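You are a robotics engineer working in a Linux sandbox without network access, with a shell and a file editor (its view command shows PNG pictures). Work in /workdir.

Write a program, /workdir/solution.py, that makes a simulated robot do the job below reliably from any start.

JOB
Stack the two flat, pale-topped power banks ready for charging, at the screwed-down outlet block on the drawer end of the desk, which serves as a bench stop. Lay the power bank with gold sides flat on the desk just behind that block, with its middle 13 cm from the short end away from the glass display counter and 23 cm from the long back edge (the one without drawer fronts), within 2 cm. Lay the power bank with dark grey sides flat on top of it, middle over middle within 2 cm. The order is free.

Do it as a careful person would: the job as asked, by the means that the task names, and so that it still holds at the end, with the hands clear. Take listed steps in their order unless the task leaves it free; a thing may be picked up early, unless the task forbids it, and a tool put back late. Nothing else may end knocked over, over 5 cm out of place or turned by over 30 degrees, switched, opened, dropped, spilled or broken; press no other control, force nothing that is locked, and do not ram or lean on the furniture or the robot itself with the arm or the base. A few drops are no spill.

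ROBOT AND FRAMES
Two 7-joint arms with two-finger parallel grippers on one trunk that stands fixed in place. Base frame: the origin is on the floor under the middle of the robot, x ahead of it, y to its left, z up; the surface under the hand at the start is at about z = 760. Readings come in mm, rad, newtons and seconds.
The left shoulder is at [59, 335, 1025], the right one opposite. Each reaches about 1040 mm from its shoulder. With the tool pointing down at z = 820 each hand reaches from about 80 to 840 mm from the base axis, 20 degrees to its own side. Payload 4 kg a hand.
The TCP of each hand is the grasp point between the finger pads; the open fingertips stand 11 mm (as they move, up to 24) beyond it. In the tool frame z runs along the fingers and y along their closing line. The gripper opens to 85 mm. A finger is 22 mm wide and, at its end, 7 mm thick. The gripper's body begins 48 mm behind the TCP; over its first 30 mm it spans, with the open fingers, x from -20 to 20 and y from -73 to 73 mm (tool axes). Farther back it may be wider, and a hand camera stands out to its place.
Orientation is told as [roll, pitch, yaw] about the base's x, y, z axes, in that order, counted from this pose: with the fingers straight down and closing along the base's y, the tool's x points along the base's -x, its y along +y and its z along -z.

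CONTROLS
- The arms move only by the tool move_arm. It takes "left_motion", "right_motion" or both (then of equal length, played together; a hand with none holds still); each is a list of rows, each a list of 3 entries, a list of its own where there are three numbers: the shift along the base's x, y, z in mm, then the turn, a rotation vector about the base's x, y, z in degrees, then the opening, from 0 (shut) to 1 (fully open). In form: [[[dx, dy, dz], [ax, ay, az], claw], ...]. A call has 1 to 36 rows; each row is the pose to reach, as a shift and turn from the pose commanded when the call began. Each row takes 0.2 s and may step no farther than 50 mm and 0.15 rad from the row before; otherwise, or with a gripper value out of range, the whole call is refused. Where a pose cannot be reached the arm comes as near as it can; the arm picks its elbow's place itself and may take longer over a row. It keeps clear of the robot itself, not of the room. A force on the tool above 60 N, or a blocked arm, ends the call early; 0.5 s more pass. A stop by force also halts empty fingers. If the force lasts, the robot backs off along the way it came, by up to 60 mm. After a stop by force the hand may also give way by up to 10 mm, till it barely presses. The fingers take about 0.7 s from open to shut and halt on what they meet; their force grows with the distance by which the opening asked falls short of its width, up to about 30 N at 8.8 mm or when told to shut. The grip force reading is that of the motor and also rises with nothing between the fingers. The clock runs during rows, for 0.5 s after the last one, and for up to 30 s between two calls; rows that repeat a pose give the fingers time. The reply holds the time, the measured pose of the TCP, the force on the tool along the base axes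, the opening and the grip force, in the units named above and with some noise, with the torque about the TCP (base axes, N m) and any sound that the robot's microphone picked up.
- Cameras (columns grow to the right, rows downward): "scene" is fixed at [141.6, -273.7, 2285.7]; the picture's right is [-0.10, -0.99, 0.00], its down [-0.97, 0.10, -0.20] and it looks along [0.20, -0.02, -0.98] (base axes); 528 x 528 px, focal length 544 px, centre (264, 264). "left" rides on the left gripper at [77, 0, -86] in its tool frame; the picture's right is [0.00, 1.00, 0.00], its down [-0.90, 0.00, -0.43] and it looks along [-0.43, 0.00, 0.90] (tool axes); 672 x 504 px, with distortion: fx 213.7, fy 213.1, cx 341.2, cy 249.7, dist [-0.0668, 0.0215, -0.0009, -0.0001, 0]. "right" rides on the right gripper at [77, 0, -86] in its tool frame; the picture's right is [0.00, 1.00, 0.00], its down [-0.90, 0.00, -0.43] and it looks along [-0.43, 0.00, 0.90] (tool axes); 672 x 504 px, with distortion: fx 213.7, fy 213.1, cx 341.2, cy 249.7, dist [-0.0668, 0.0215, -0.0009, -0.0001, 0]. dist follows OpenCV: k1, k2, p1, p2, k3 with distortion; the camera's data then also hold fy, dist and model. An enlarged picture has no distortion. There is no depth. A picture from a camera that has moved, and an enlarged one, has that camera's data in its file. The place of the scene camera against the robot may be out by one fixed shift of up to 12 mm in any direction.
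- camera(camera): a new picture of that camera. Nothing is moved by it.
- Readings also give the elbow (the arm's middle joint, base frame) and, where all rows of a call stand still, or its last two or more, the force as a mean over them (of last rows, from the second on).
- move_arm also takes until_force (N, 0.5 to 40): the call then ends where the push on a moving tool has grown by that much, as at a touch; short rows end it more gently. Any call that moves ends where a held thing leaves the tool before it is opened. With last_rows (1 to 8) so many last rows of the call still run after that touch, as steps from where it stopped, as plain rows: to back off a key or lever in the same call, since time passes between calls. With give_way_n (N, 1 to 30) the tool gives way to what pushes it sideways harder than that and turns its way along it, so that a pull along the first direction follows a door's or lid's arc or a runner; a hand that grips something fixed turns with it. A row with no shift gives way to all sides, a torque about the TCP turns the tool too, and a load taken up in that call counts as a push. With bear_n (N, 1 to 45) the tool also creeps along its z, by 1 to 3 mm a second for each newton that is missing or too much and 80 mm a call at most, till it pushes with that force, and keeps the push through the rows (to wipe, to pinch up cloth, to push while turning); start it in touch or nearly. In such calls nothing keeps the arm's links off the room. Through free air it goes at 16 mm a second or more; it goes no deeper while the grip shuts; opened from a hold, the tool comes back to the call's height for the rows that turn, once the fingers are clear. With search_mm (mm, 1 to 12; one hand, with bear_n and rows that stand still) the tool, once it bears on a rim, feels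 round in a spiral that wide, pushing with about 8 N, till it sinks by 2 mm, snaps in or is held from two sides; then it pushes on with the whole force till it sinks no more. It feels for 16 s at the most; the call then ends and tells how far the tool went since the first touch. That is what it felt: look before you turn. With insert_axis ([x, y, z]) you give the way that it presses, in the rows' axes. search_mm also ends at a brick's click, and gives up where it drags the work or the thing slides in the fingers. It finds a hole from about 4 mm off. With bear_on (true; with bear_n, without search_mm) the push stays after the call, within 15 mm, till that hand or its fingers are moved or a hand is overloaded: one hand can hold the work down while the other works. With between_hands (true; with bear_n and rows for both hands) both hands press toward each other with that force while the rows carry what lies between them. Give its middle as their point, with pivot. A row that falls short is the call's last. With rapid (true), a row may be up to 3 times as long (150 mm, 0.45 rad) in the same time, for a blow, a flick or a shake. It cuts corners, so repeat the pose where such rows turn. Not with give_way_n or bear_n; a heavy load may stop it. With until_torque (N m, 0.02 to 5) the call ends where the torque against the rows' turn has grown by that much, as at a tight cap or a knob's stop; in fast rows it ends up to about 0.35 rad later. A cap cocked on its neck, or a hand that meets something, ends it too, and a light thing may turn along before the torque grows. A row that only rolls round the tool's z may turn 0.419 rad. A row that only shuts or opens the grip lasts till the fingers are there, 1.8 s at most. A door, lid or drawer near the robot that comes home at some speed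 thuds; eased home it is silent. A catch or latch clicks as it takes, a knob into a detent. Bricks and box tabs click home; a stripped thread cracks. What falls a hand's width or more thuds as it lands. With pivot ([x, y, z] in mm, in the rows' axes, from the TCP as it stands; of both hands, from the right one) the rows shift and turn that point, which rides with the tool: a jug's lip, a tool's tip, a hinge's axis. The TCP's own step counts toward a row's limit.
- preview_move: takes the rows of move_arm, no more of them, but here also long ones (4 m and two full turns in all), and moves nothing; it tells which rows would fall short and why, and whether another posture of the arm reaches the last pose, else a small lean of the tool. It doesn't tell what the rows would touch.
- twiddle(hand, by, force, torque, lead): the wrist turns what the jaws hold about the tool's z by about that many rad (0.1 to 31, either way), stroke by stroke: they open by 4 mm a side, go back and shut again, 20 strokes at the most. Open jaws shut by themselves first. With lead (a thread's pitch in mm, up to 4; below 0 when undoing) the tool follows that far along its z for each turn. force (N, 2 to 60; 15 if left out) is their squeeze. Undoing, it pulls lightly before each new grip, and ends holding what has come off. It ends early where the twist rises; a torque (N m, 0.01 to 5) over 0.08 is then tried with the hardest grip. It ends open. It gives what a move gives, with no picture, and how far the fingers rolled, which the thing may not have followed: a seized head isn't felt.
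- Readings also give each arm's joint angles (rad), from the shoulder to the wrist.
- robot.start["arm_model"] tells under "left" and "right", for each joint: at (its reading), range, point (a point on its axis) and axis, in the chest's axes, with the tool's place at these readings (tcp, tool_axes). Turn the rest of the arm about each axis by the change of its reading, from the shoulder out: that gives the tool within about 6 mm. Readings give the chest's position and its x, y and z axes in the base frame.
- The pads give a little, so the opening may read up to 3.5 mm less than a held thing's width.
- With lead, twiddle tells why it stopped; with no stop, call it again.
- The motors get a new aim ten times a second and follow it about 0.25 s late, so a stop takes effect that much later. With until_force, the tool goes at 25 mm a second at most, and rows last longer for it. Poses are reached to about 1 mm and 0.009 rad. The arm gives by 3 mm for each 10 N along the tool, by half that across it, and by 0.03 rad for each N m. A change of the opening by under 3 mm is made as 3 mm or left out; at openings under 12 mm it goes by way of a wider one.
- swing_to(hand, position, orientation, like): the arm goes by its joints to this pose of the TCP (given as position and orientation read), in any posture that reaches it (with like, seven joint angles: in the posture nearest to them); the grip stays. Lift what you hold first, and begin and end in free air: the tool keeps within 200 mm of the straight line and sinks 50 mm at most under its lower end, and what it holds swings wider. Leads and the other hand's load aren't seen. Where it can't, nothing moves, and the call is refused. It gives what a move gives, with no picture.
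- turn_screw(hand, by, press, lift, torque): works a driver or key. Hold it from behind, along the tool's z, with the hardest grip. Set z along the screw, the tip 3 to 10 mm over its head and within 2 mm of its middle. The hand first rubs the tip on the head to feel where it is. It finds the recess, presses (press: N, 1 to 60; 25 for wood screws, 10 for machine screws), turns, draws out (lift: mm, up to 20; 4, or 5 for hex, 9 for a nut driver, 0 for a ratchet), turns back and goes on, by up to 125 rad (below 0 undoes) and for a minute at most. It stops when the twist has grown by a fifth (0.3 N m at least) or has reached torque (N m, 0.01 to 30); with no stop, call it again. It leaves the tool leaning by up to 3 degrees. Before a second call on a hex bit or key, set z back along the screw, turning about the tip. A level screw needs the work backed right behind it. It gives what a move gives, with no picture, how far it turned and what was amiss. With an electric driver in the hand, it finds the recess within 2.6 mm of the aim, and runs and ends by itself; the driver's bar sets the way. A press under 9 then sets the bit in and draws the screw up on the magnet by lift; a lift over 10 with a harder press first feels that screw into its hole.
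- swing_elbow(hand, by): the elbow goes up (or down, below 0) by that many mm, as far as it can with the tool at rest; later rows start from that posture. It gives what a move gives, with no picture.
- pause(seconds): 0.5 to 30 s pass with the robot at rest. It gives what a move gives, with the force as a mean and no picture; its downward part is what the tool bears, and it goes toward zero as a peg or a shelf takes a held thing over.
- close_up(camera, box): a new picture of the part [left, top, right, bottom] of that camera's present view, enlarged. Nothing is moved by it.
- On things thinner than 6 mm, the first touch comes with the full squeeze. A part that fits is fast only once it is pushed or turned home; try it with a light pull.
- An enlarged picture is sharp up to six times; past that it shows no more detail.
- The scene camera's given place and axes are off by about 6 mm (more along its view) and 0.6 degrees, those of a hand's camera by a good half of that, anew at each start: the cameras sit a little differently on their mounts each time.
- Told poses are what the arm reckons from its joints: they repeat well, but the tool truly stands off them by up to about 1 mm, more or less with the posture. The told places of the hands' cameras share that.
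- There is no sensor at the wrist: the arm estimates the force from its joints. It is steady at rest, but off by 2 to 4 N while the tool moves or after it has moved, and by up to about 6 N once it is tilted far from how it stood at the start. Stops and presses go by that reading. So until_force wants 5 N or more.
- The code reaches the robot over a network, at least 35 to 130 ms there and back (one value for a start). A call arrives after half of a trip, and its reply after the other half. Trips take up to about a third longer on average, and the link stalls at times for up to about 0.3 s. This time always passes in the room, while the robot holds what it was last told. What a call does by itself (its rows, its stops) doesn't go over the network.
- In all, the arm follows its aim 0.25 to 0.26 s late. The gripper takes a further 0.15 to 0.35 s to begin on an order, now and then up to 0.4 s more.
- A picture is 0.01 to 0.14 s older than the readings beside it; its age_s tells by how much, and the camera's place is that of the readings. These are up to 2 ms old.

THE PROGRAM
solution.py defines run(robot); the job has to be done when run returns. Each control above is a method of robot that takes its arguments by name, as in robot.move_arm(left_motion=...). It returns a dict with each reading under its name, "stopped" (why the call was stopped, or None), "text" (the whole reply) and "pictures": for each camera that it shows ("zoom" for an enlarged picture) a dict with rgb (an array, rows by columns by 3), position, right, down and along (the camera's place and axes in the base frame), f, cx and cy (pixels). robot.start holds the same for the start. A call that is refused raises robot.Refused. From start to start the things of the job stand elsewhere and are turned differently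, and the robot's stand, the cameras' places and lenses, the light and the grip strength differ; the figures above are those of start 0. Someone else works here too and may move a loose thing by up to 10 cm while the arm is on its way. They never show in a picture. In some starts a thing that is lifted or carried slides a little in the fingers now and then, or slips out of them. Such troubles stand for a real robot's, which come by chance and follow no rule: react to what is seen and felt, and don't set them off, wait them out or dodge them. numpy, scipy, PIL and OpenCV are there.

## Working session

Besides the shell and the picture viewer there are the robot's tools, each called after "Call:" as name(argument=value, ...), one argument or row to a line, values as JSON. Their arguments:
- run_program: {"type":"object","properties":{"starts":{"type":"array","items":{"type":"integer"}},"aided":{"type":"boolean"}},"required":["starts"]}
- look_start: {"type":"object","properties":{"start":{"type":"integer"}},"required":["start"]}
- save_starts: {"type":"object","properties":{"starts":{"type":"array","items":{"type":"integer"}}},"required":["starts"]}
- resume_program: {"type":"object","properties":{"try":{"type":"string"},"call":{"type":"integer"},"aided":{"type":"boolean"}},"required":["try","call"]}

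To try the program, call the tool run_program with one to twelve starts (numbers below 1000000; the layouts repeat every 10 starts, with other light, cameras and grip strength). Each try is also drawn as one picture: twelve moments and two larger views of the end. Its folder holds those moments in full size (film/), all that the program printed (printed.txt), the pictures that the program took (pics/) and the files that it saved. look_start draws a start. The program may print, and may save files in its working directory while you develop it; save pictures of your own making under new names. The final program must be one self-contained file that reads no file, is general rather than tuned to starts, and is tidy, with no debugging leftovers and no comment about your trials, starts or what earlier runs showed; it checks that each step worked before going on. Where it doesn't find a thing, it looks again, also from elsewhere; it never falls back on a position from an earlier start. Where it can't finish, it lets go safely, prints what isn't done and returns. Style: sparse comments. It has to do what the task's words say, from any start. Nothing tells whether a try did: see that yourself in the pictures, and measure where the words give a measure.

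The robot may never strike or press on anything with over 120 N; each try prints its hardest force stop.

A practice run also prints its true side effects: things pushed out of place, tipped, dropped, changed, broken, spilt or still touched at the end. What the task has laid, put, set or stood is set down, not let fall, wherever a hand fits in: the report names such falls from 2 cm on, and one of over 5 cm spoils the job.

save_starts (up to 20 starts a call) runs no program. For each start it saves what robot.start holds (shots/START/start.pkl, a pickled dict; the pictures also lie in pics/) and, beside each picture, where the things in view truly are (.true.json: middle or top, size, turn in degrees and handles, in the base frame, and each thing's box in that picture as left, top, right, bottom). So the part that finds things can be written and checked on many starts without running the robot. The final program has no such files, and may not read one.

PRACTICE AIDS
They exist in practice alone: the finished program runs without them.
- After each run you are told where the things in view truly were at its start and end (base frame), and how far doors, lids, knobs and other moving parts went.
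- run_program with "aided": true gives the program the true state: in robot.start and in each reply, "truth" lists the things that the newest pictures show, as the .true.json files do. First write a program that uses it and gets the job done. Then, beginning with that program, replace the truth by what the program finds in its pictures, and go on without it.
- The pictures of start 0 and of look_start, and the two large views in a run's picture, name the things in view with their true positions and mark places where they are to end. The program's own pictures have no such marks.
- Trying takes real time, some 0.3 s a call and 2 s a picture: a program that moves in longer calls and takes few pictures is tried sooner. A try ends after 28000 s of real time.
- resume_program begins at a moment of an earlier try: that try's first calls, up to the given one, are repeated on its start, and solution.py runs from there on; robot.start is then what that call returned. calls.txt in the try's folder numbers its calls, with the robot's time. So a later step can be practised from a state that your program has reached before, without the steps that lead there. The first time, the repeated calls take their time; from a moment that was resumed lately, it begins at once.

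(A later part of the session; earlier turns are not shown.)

View /tmp/a.png

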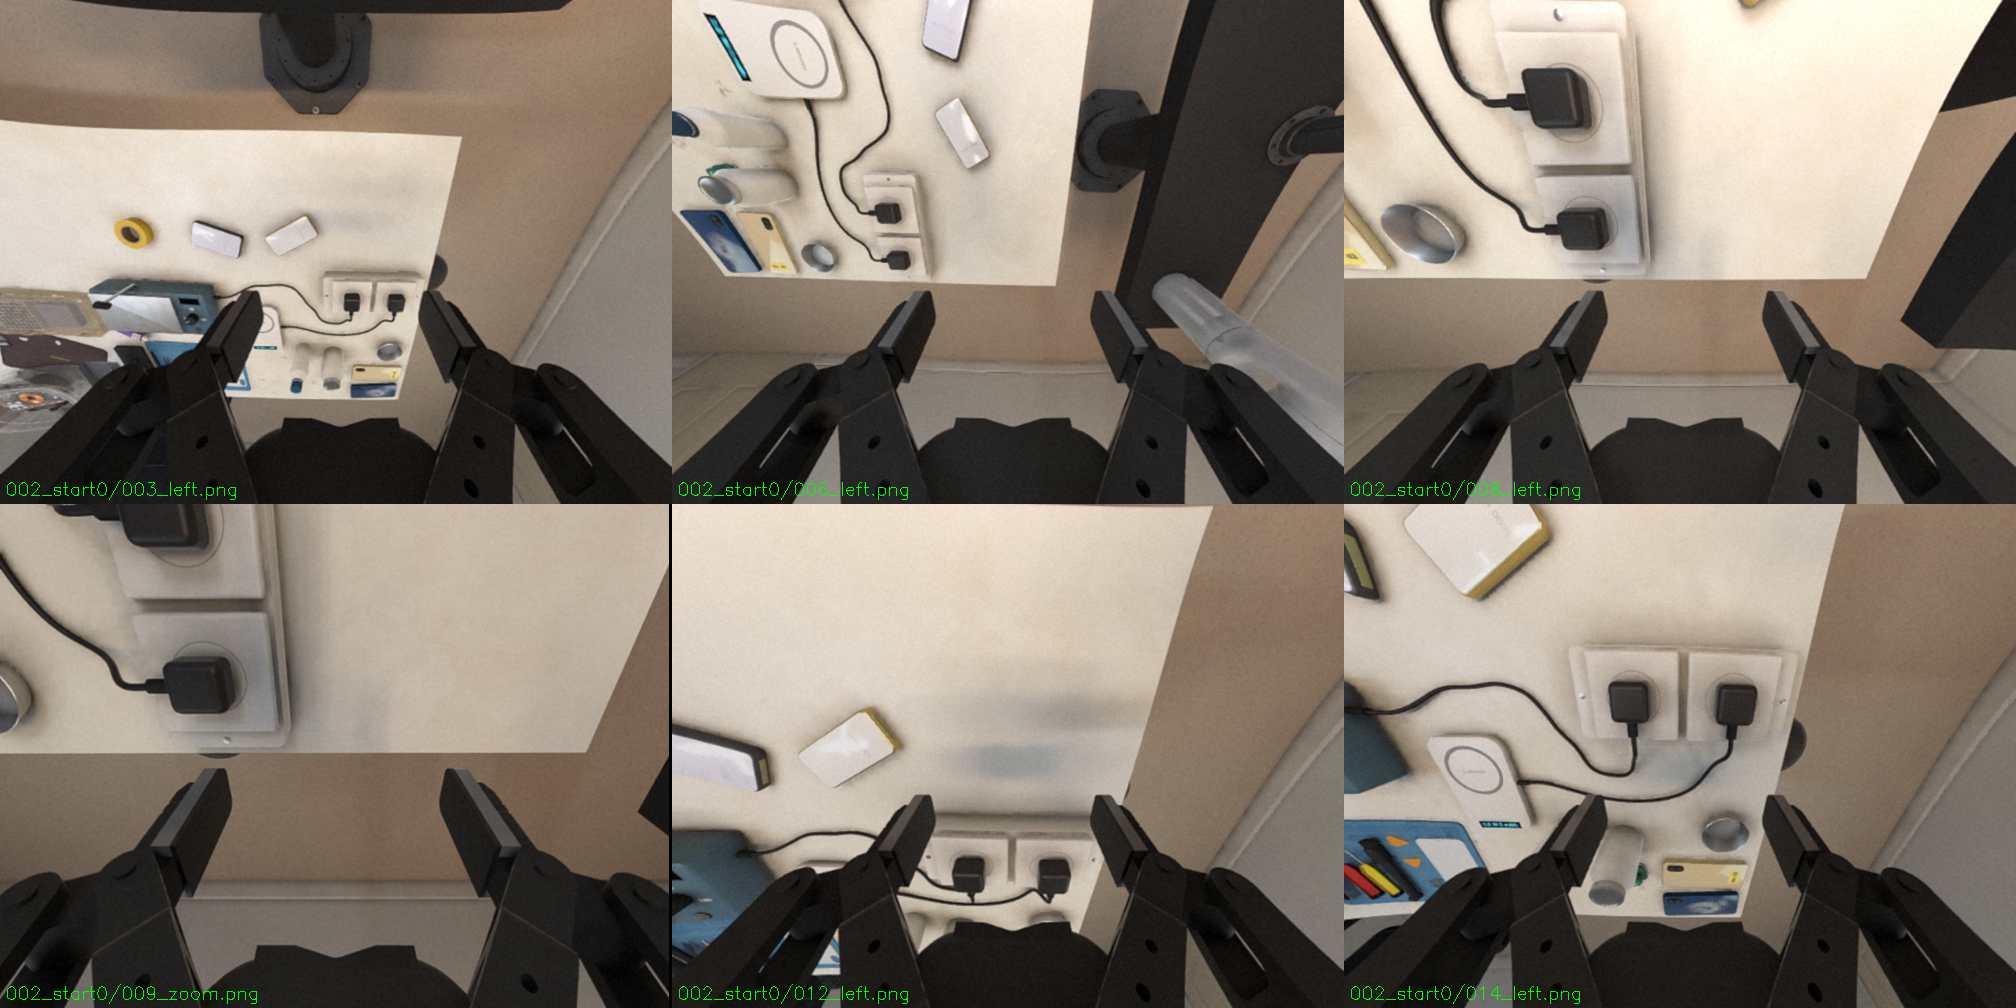

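View /tmp/b.png

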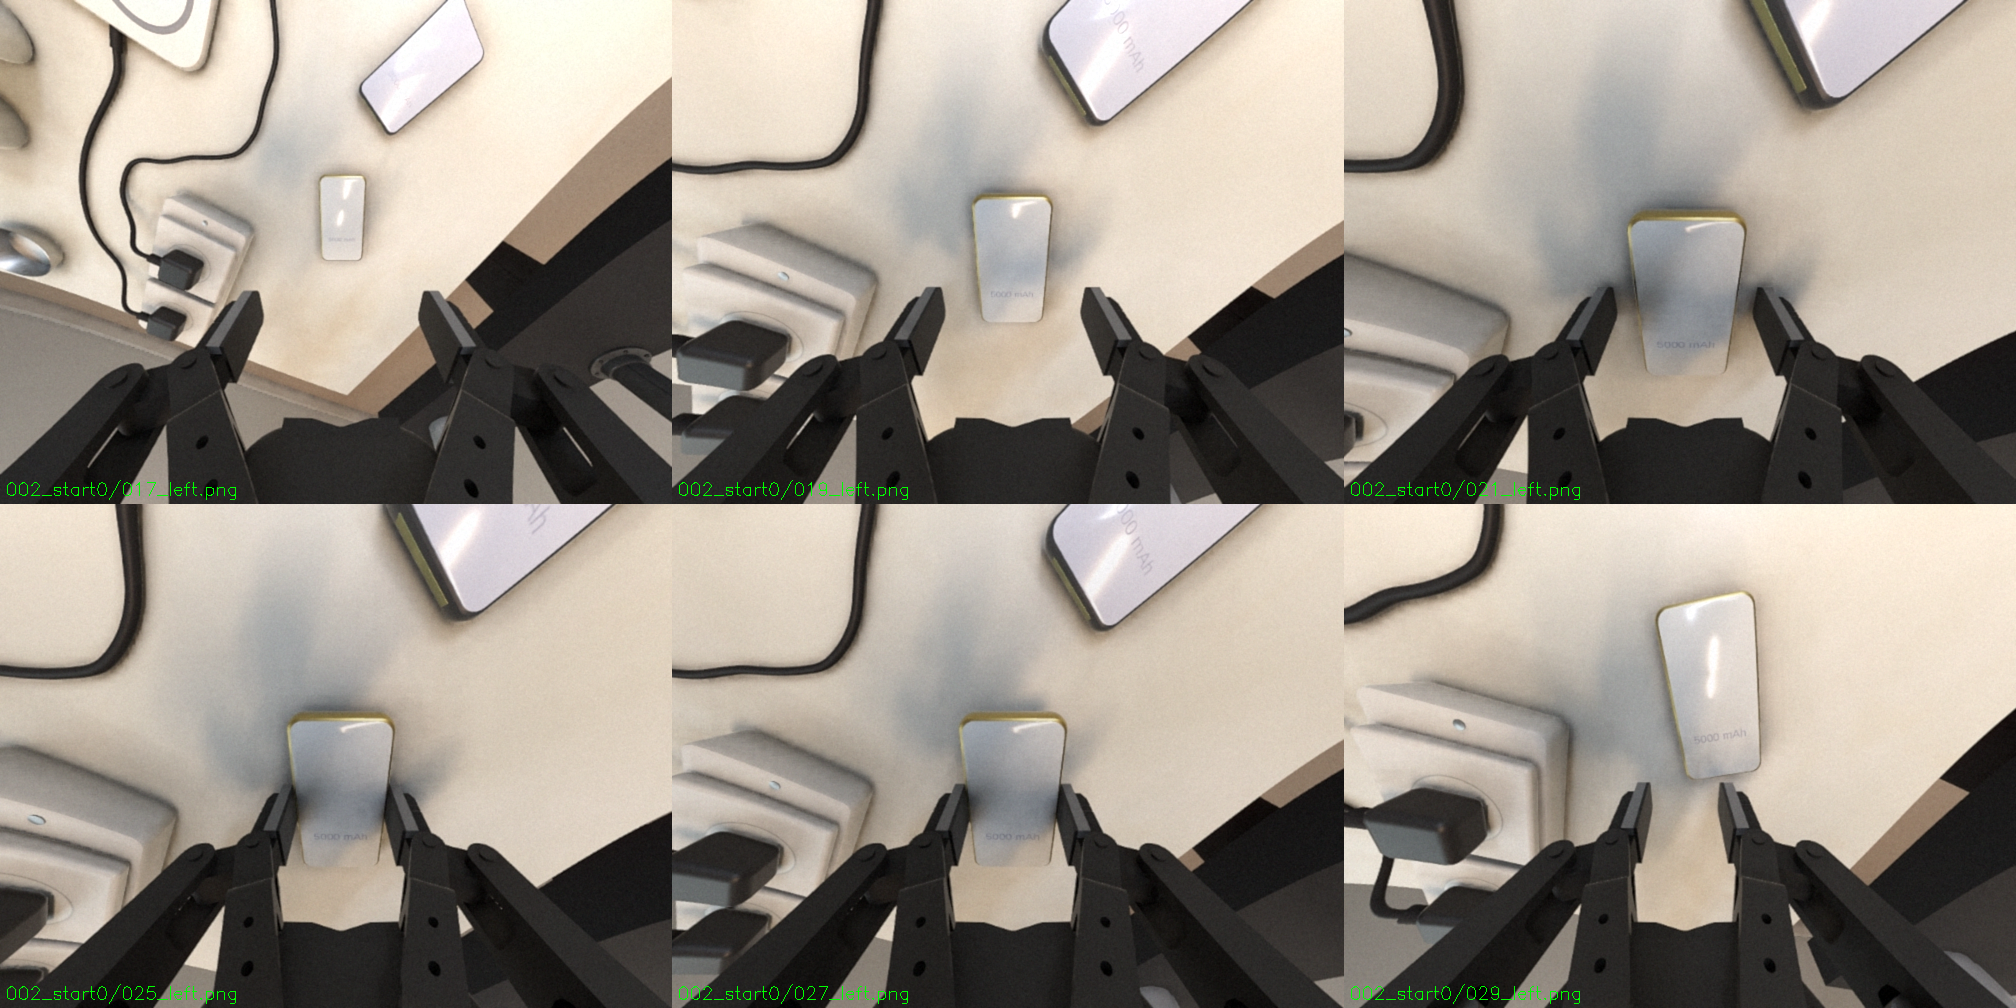

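View /tmp/c.png

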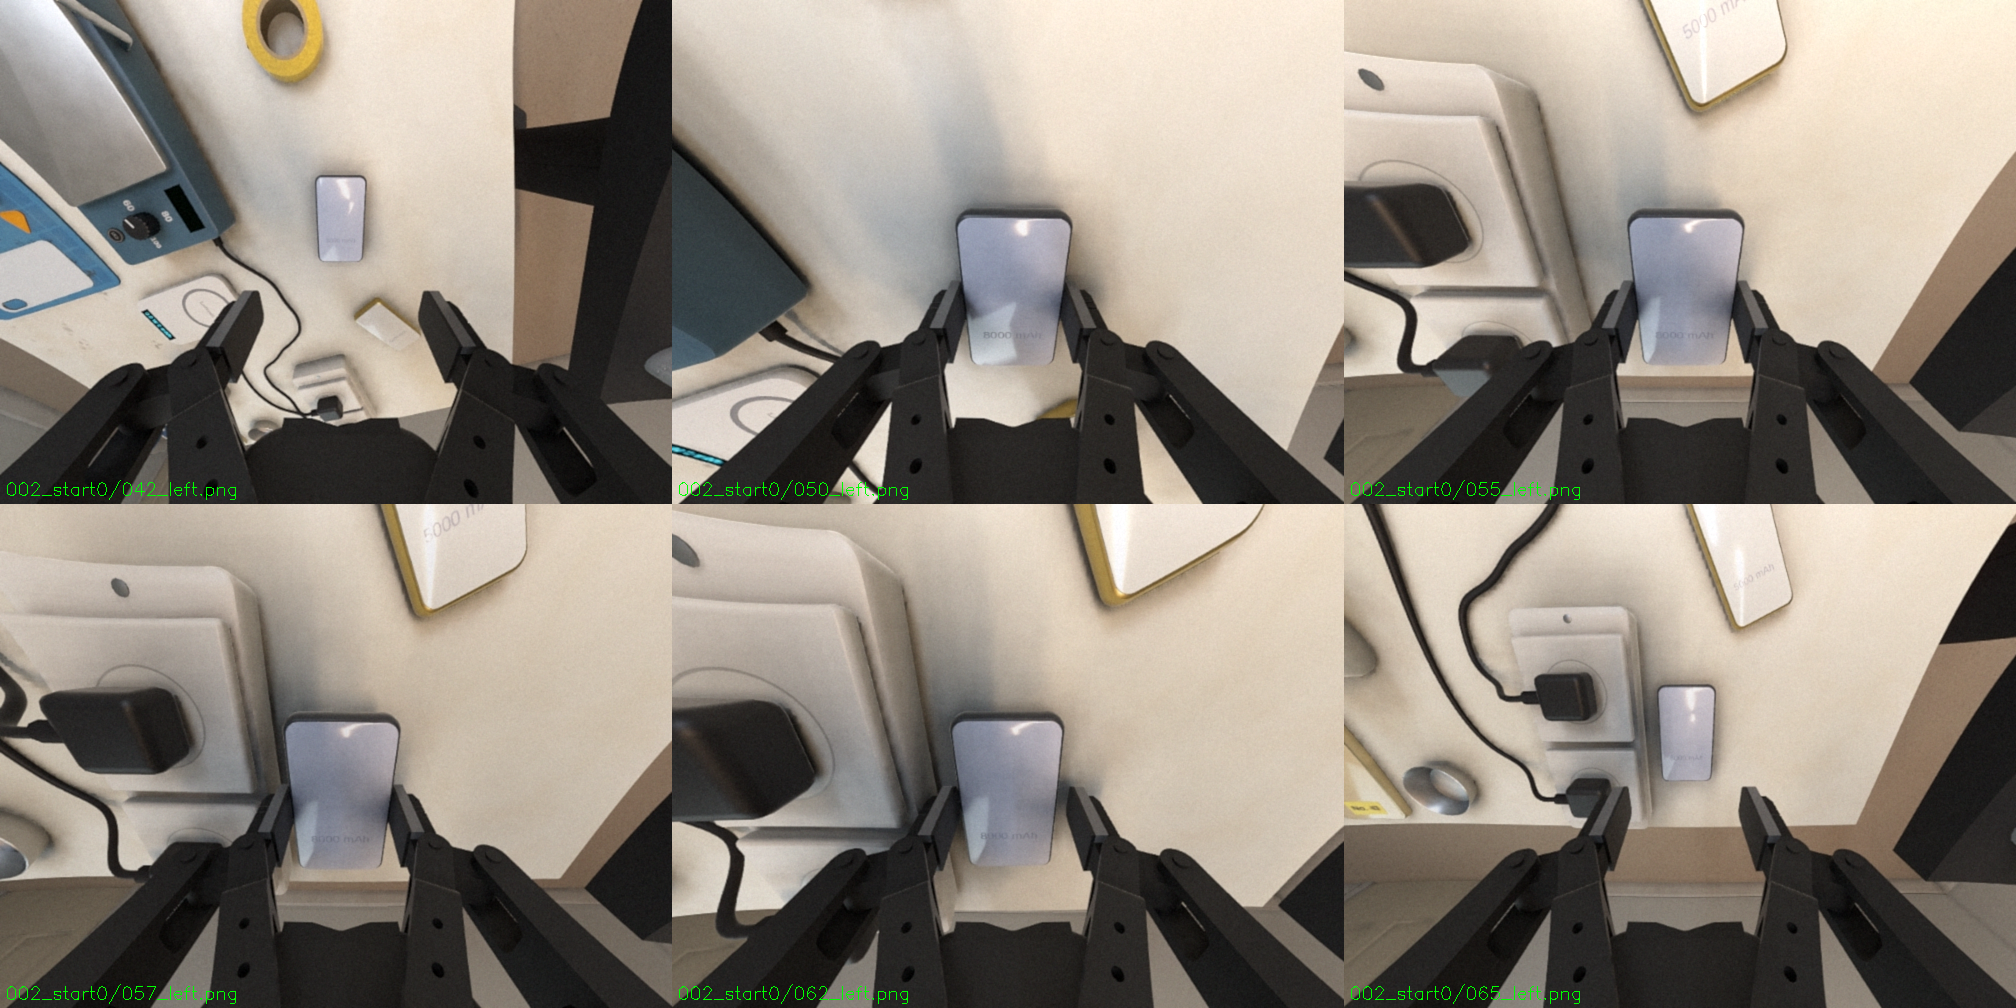

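```bash
cd /workdir; mkdir -p dev; cat > dev/common.py <<'EOF'
import json,cv2,numpy as np
def load(f):
    p=json.load(open(f.replace('.png','.json')))
    for k in ('position','right','down','along','dist'):
        if k in p: p[k]=np.array(p[k],float)
    p['rgb']=cv2.imread(f)[:,:,::-1].copy(); return p
def project(p,P):
    d=np.asarray(P,float)-p['position']; z=d@p['along']; z=np.where(z>1,z,np.nan)
    x=d@p['right']/z; y=d@p['down']/z
    if p.get('dist') is not None:
        k1,k2,p1,p2,k3=p['dist']; r=x*x+y*y; g=1+r*(k1+r*(k2+r*k3))
        x,y=x*g+2*p1*x*y+p2*(r+2*x*x), y*g+p1*(r+2*y*y)+2*p2*x*y
    return np.stack([p['f']*x+p['cx'],p.get('fy',p['f'])*y+p['cy']],-1)
def top(p,x0,x1,y0,y1,z,res):
    X,Y=np.meshgrid(np.arange(x1,x0,-res),np.arange(y1,y0,-res),indexing='ij')
    uv=np.nan_to_num(project(p,np.stack([X,Y,np.full_like(X,z)],-1)),nan=-9).astype(np.float32)
    return cv2.remap(p['rgb'],uv[...,0]-.5,uv[...,1]-.5,cv2.INTER_CUBIC)
EOF
cat > /tmp/t.py <<'EOF'
import sys; sys.path.insert(0,'dev')
from common import *
P='runs/002_start0/pics/'
rows=[]
for z in (760.,790.,798.):
    r=[]
    for n in ('008','014','057','065','052'):
        p=load(P+n+'_left.png'); im=top(p,540,740,40,230,z,.5)[:,:,::-1].copy()
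        for x in range(540,741,20): cv2.line(im,(0,int((740-x)*2)),(12,int((740-x)*2)),(0,0,255),1); cv2.putText(im,str(x),(14,int((740-x)*2)+4),0,.35,(0,0,255))
        r.append(im)
    rows.append(np.hstack(r))
cv2.imwrite('/tmp/a.png',np.vstack(rows))
EOF
python3 /tmp/t.py
```

```text
(no output)
```

View /tmp/a.png

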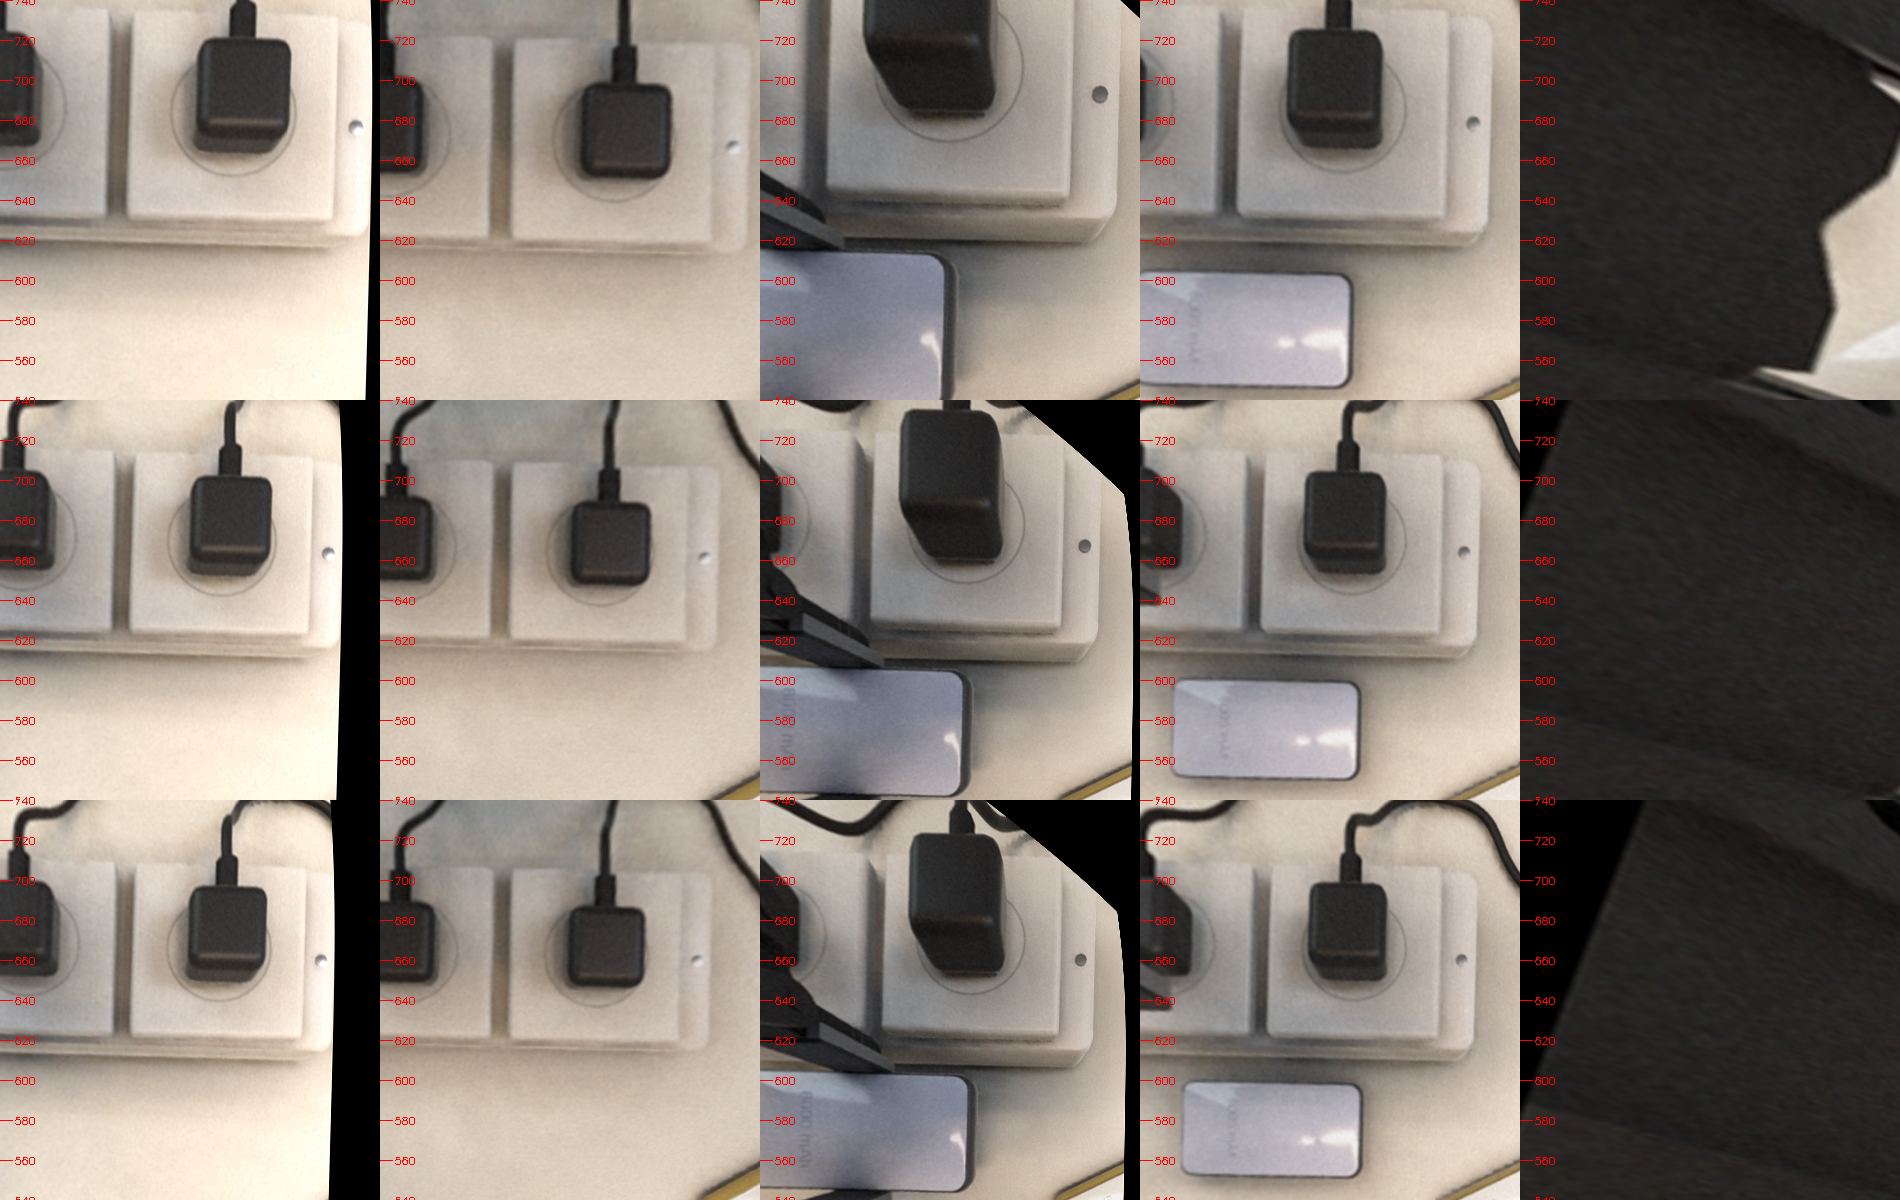

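```bash
cd /workdir; cat > dev/vis.py <<'EOF'
import cv2, numpy as np
from scipy import ndimage
from common import project
DESK_Z=760.
def unit(deg):
    a=np.radians(deg); return np.array([np.cos(a),np.sin(a)])
class View:
    def __init__(s,p):
        s.p=p; s.rgb=p['rgb'].astype(np.float32)
        grey=s.rgb.mean(2)
        s.white=np.median(s.rgb[grey>=np.percentile(grey,75)],axis=0)
        dark=(grey<0.36*s.white.mean()).astype(np.uint8)
        dark[:int(p['cy'])+15]=0
        dark=cv2.morphologyEx(dark,cv2.MORPH_OPEN,np.ones((9,9),np.uint8))
        _,lab=cv2.connectedComponents(dark)
        hand=np.isin(lab,lab[-1][lab[-1]>0]).astype(np.uint8)
        s.free=1-cv2.dilate(hand,np.ones((15,15),np.uint8))
        s.free[:3]=s.free[-3:]=s.free[:,:3]=s.free[:,-3:]=0
        s.blue=np.log(s.rgb[...,2]+0.15*s.white[2])
    def sample(s,img,xy,z):
        P=np.concatenate([xy,np.broadcast_to(z,xy.shape[:-1])[...,None]],-1)
        uv=np.nan_to_num(project(s.p,P),nan=-9).astype(np.float32)-.5
        return cv2.remap(img,uv[...,0],uv[...,1],cv2.INTER_LINEAR,borderMode=cv2.BORDER_REPLICATE), cv2.remap(s.free,uv[...,0],uv[...,1],cv2.INTER_NEAREST)>0
def grid(c,yaw,a,b):
    return np.asarray(c)+a[:,None,None]*unit(yaw)+b[None,:,None]*unit(yaw+90)
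def search(v,c,radius,z,n=6):
    res=1.5
    t=np.arange(-(radius+60)//res,(radius+60)//res+1)*res
    img,ok=v.sample(cv2.GaussianBlur(v.blue,(0,0),.7),grid(c,0,t,t),z)
    img=cv2.GaussianBlur(img,(0,0),.6)
    g=np.dstack([cv2.Sobel(img,-1,0,1)/8,cv2.Sobel(img,-1,1,0)/8,ok.astype(np.float32)])
    N=len(t); mid=(N-1)/2
    found=[]
    ha,hb=int(round(49/res)),int(round(25/res))
    for yaw in range(0,180,3):
        co,si=unit(yaw)
        M=np.array([[co,si,mid-mid*(co+si)],[-si,co,mid-mid*(co-si)]])
        r=cv2.warpAffine(g,M,(N,N),flags=cv2.INTER_LINEAR|cv2.WARP_INVERSE_MAP)
        ga=r[...,0]*co+r[...,1]*si; gb=r[...,1]*co-r[...,0]*si; k=r[...,2]
        sides=[]
        for gn,gt,axis,half,span in ((gb,ga,1,hb,int(80/res)),(ga,gb,0,ha,int(34/res))):
            box=(1,span) if axis else (span,1)
            seen=cv2.blur(k,box)
            for sign in (1,-1):
                e=np.maximum(-sign*gn-abs(gt),0); e=k*e/(e+0.015)
                e=cv2.blur(e,box)/np.maximum(seen,.5)
                e=cv2.dilate(e,np.ones((1,3) if axis else (3,1),np.uint8))
                sides.append(np.roll(e,-sign*half,axis))
        sides=np.array(sides)
        sc=.75*sides.mean(0)+.25*sides.min(0)
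        pk=(sc==cv2.dilate(sc,np.ones((15,15),np.uint8)))&(sc>.3)
        for i,j in zip(*np.nonzero(pk)):
            xy=np.asarray(c)+t[i]*unit(yaw)+t[j]*unit(yaw+90)
            if np.linalg.norm(xy-c)<radius: found.append((float(sc[i,j]),xy,yaw,sides[:,i,j]))
    found.sort(key=lambda f:-f[0]); out=[]
    for f in found:
        if all(np.linalg.norm(f[1]-o[1])>20 for o in out): out.append(f)
        if len(out)==n: break
    return out
EOF
cat > /tmp/t.py <<'EOF'
import sys,time; sys.path.insert(0,'dev')
from common import *; from vis import *
for i in range(20):
  for cam in ('left','right'):
    f=f'shots/{i}/pics/000_{cam}.png'; p=load(f); v=View(p)
    T=[t for t in json.load(open(f'shots/{i}/pics/000_scene.true.json'))['things'] if t['name']=='power bank']
    t0=time.time(); R=search(v,np.array([480.,-30]),330,773.5,4)
    s=''
    for sc,xy,yaw,sd in R:
        d=[np.linalg.norm(xy-t['centre'][:2]) for t in T]; j=np.argmin(d)
        s+=f" | {sc:.2f} {('G' if T[j]['size'][1]==50 else 'K')+str((xy-T[j]['centre'][:2]).round().astype(int)) if d[j]<15 else '--'+str(xy.round().astype(int))} {sd.min():.2f}"
    print(i,cam[0],f'{time.time()-t0:.1f}',s)
EOF
python3 /tmp/t.py
```

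```text
0 l 2.3  | 0.72 G[-1 -3] 0.53 | 0.63 K[-1 -8] 0.34 | 0.51 --[ 704 -271] 0.35 | 0.51 --[646 108] 0.44
0 r 1.9  | 0.84 K[-2 -4] 0.75 | 0.78 G[-3 -5] 0.68 | 0.53 --[638 151] 0.46 | 0.44 --[666 102] 0.29
1 l 1.9  | 0.74 K[4 4] 0.61 | 0.60 G[2 4] 0.47 | 0.57 --[648 121] 0.28 | 0.56 --[640 237] 0.26
1 r 1.9  | 0.82 K[-2  3] 0.76 | 0.81 G[-4 -1] 0.76 | 0.63 --[621 260] 0.53 | 0.52 --[626 156] 0.44
2 l 1.9  | 0.79 K[5 7] 0.65 | 0.74 G[4 5] 0.61 | 0.60 --[636 138] 0.53 | 0.52 --[ 705 -228] 0.39
2 r 1.7  | 0.89 K[-7  1] 0.86 | 0.82 G[-5  7] 0.74 | 0.58 --[640 189] 0.48 | 0.39 --[667 129] 0.26
3 l 2.0  | 0.83 G[-6 -2] 0.74 | 0.53 --[642 234] 0.22 | 0.51 K[-7 -6] 0.00 | 0.48 --[ 688 -262] 0.27
3 r 2.1  | 0.83 K[6 0] 0.74 | 0.80 G[ 6 -5] 0.72 | 0.59 --[626 261] 0.48 | 0.51 --[627 162] 0.43
4 l 1.8  | 0.79 G[3 2] 0.69 | 0.54 --[749  -3] 0.36 | 0.52 --[594 175] 0.31 | 0.51 K[2 2] 0.00
4 r 2.0  | 0.85 K[-1 -2] 0.81 | 0.79 G[ 0 -2] 0.68 | 0.53 --[583 165] 0.41 | 0.47 --[587 274] 0.42
5 l 1.9  | 0.83 K[-3  2] 0.73 | 0.78 G[-3  2] 0.69 | 0.54 --[ 654 -276] 0.39 | 0.53 --[594  96] 0.24
5 r 2.1  | 0.84 K[ 1 -1] 0.80 | 0.74 G[ 0 -5] 0.65 | 0.54 --[621 208] 0.18 | 0.52 --[625 112] 0.18
6 l 1.9  | 0.78 G[2 1] 0.68 | 0.74 K[ 1 -1] 0.59 | 0.50 --[ 597 -325] 0.36 | 0.50 --[582  48] 0.21
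6 r 2.1  | 0.90 K[2 1] 0.86 | 0.52 --[583  20] 0.23 | 0.49 G[0 2] 0.00 | 0.48 --[ 665 -167] 0.24
7 l 2.0  | 0.78 G[-4  4] 0.73 | 0.75 K[-6  5] 0.59 | 0.56 --[608 249] 0.28 | 0.55 --[616 133] 0.27
7 r 1.9  | 0.88 K[ 0 -1] 0.82 | 0.79 G[ 0 -2] 0.75 | 0.50 --[636 104] 0.24 | 0.44 --[635 133] 0.30
8 l 2.1  | 0.84 G[ 1 -2] 0.78 | 0.82 K[ 1 -6] 0.70 | 0.54 --[624 154] 0.25 | 0.51 --[619  36] 0.29
8 r 2.1  | 0.79 K[-3 -5] 0.65 | 0.48 --[ 698 -183] 0.31 | 0.48 --[590  72] 0.26 | 0.46 --[632  56] 0.14
9 l 1.9  | 0.75 G[ 1 -1] 0.57 | 0.54 --[724  57] 0.44 | 0.54 --[566 284] 0.45 | 0.52 --[650 177] 0.19
9 r 2.0  | 0.86 K[-1 -4] 0.81 | 0.81 G[ 0 -5] 0.73 | 0.51 --[680 -63] 0.29 | 0.47 --[572 139] 0.28
10 l 1.9  | 0.78 K[-4 10] 0.65 | 0.59 G[-2  7] 0.47 | 0.54 --[642 229] 0.38 | 0.53 --[663 228] 0.17
10 r 1.9  | 0.86 K[-3  2] 0.82 | 0.81 G[-2  0] 0.74 | 0.59 --[645 250] 0.43 | 0.55 --[643 148] 0.47
11 l 2.0  | 0.72 K[ 3 12] 0.55 | 0.69 G[2 8] 0.57 | 0.51 --[ 713 -235] 0.37 | 0.51 --[645 237] 0.20
11 r 2.0  | 0.82 K[ 4 -2] 0.75 | 0.78 G[ 3 -7] 0.75 | 0.55 --[627 246] 0.36 | 0.54 --[672 232] 0.19
12 l 2.1  | 0.81 G[-1 -1] 0.68 | 0.56 --[650 129] 0.31 | 0.50 --[648 234] 0.24 | 0.49 --[730 -65] 0.16
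12 r 1.8  | 0.86 K[0 2] 0.82 | 0.76 G[-2  2] 0.66 | 0.57 --[634 180] 0.48 | 0.48 --[679 165] 0.14
13 l 2.0  | 0.80 K[ 1 -5] 0.68 | 0.78 G[ 0 -2] 0.66 | 0.59 --[624 123] 0.54 | 0.51 --[720 -82] 0.19
13 r 1.8  | 0.81 K[ 5 -8] 0.79 | 0.72 G[  4 -11] 0.61 | 0.56 --[628 249] 0.41 | 0.49 --[669 230] 0.14
14 l 2.0  | 0.76 K[  1 -10] 0.63 | 0.66 G[ 1 -5] 0.41 | 0.53 --[ 658 -205] 0.39 | 0.51 --[674 -28] 0.17
14 r 1.8  | 0.88 K[-1 -2] 0.87 | 0.83 G[-1  0] 0.77 | 0.57 --[542 214] 0.48 | 0.51 --[579 172] 0.39
15 l 1.9  | 0.75 K[0 3] 0.61 | 0.61 G[0 3] 0.42 | 0.53 --[602  97] 0.27 | 0.51 --[ 660 -260] 0.37
15 r 2.0  | 0.88 K[ 0 -3] 0.86 | 0.78 G[ 0 -6] 0.68 | 0.53 --[580 224] 0.33 | 0.51 --[621 205] 0.17
16 l 1.8  | 0.70 K[1 9] 0.56 | 0.67 G[1 7] 0.48 | 0.51 --[573  51] 0.18 | 0.49 --[582 166] 0.23
16 r 2.1  | 0.86 K[ 5 -1] 0.81 | 0.50 --[ 681 -179] 0.26 | 0.50 --[586  17] 0.29 | 0.45 G[ 4 -2] 0.00
17 l 1.9  | 0.72 K[ -2 -14] 0.56 | 0.57 G[ 0 -7] 0.18 | 0.50 --[620 234] 0.28 | 0.50 --[609 124] 0.43
17 r 1.9  | 0.87 K[ 0 -4] 0.82 | 0.79 G[ 1 -7] 0.71 | 0.56 --[601 263] 0.36 | 0.50 --[654 151] 0.16
18 l 2.1  | 0.83 G[ 1 -2] 0.73 | 0.55 --[612  31] 0.27 | 0.52 --[649 -90] 0.29 | 0.50 --[ 686 -173] 0.15
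18 r 1.9  | 0.62 --[594  82] 0.48 | 0.55 --[680 156] 0.23 | 0.48 --[735 156] 0.33 | 0.43 --[682 191] 0.34
19 l 1.9  | 0.74 K[-1  1] 0.59 | 0.58 G[-2  3] 0.36 | 0.54 --[ 629 -229] 0.35 | 0.53 --[558 142] 0.19
19 r 1.8  | 0.87 K[-10  -2] 0.85 | 0.82 G[-9 -2] 0.74 | 0.58 --[528 277] 0.43 | 0.53 --[534 177] 0.48
```

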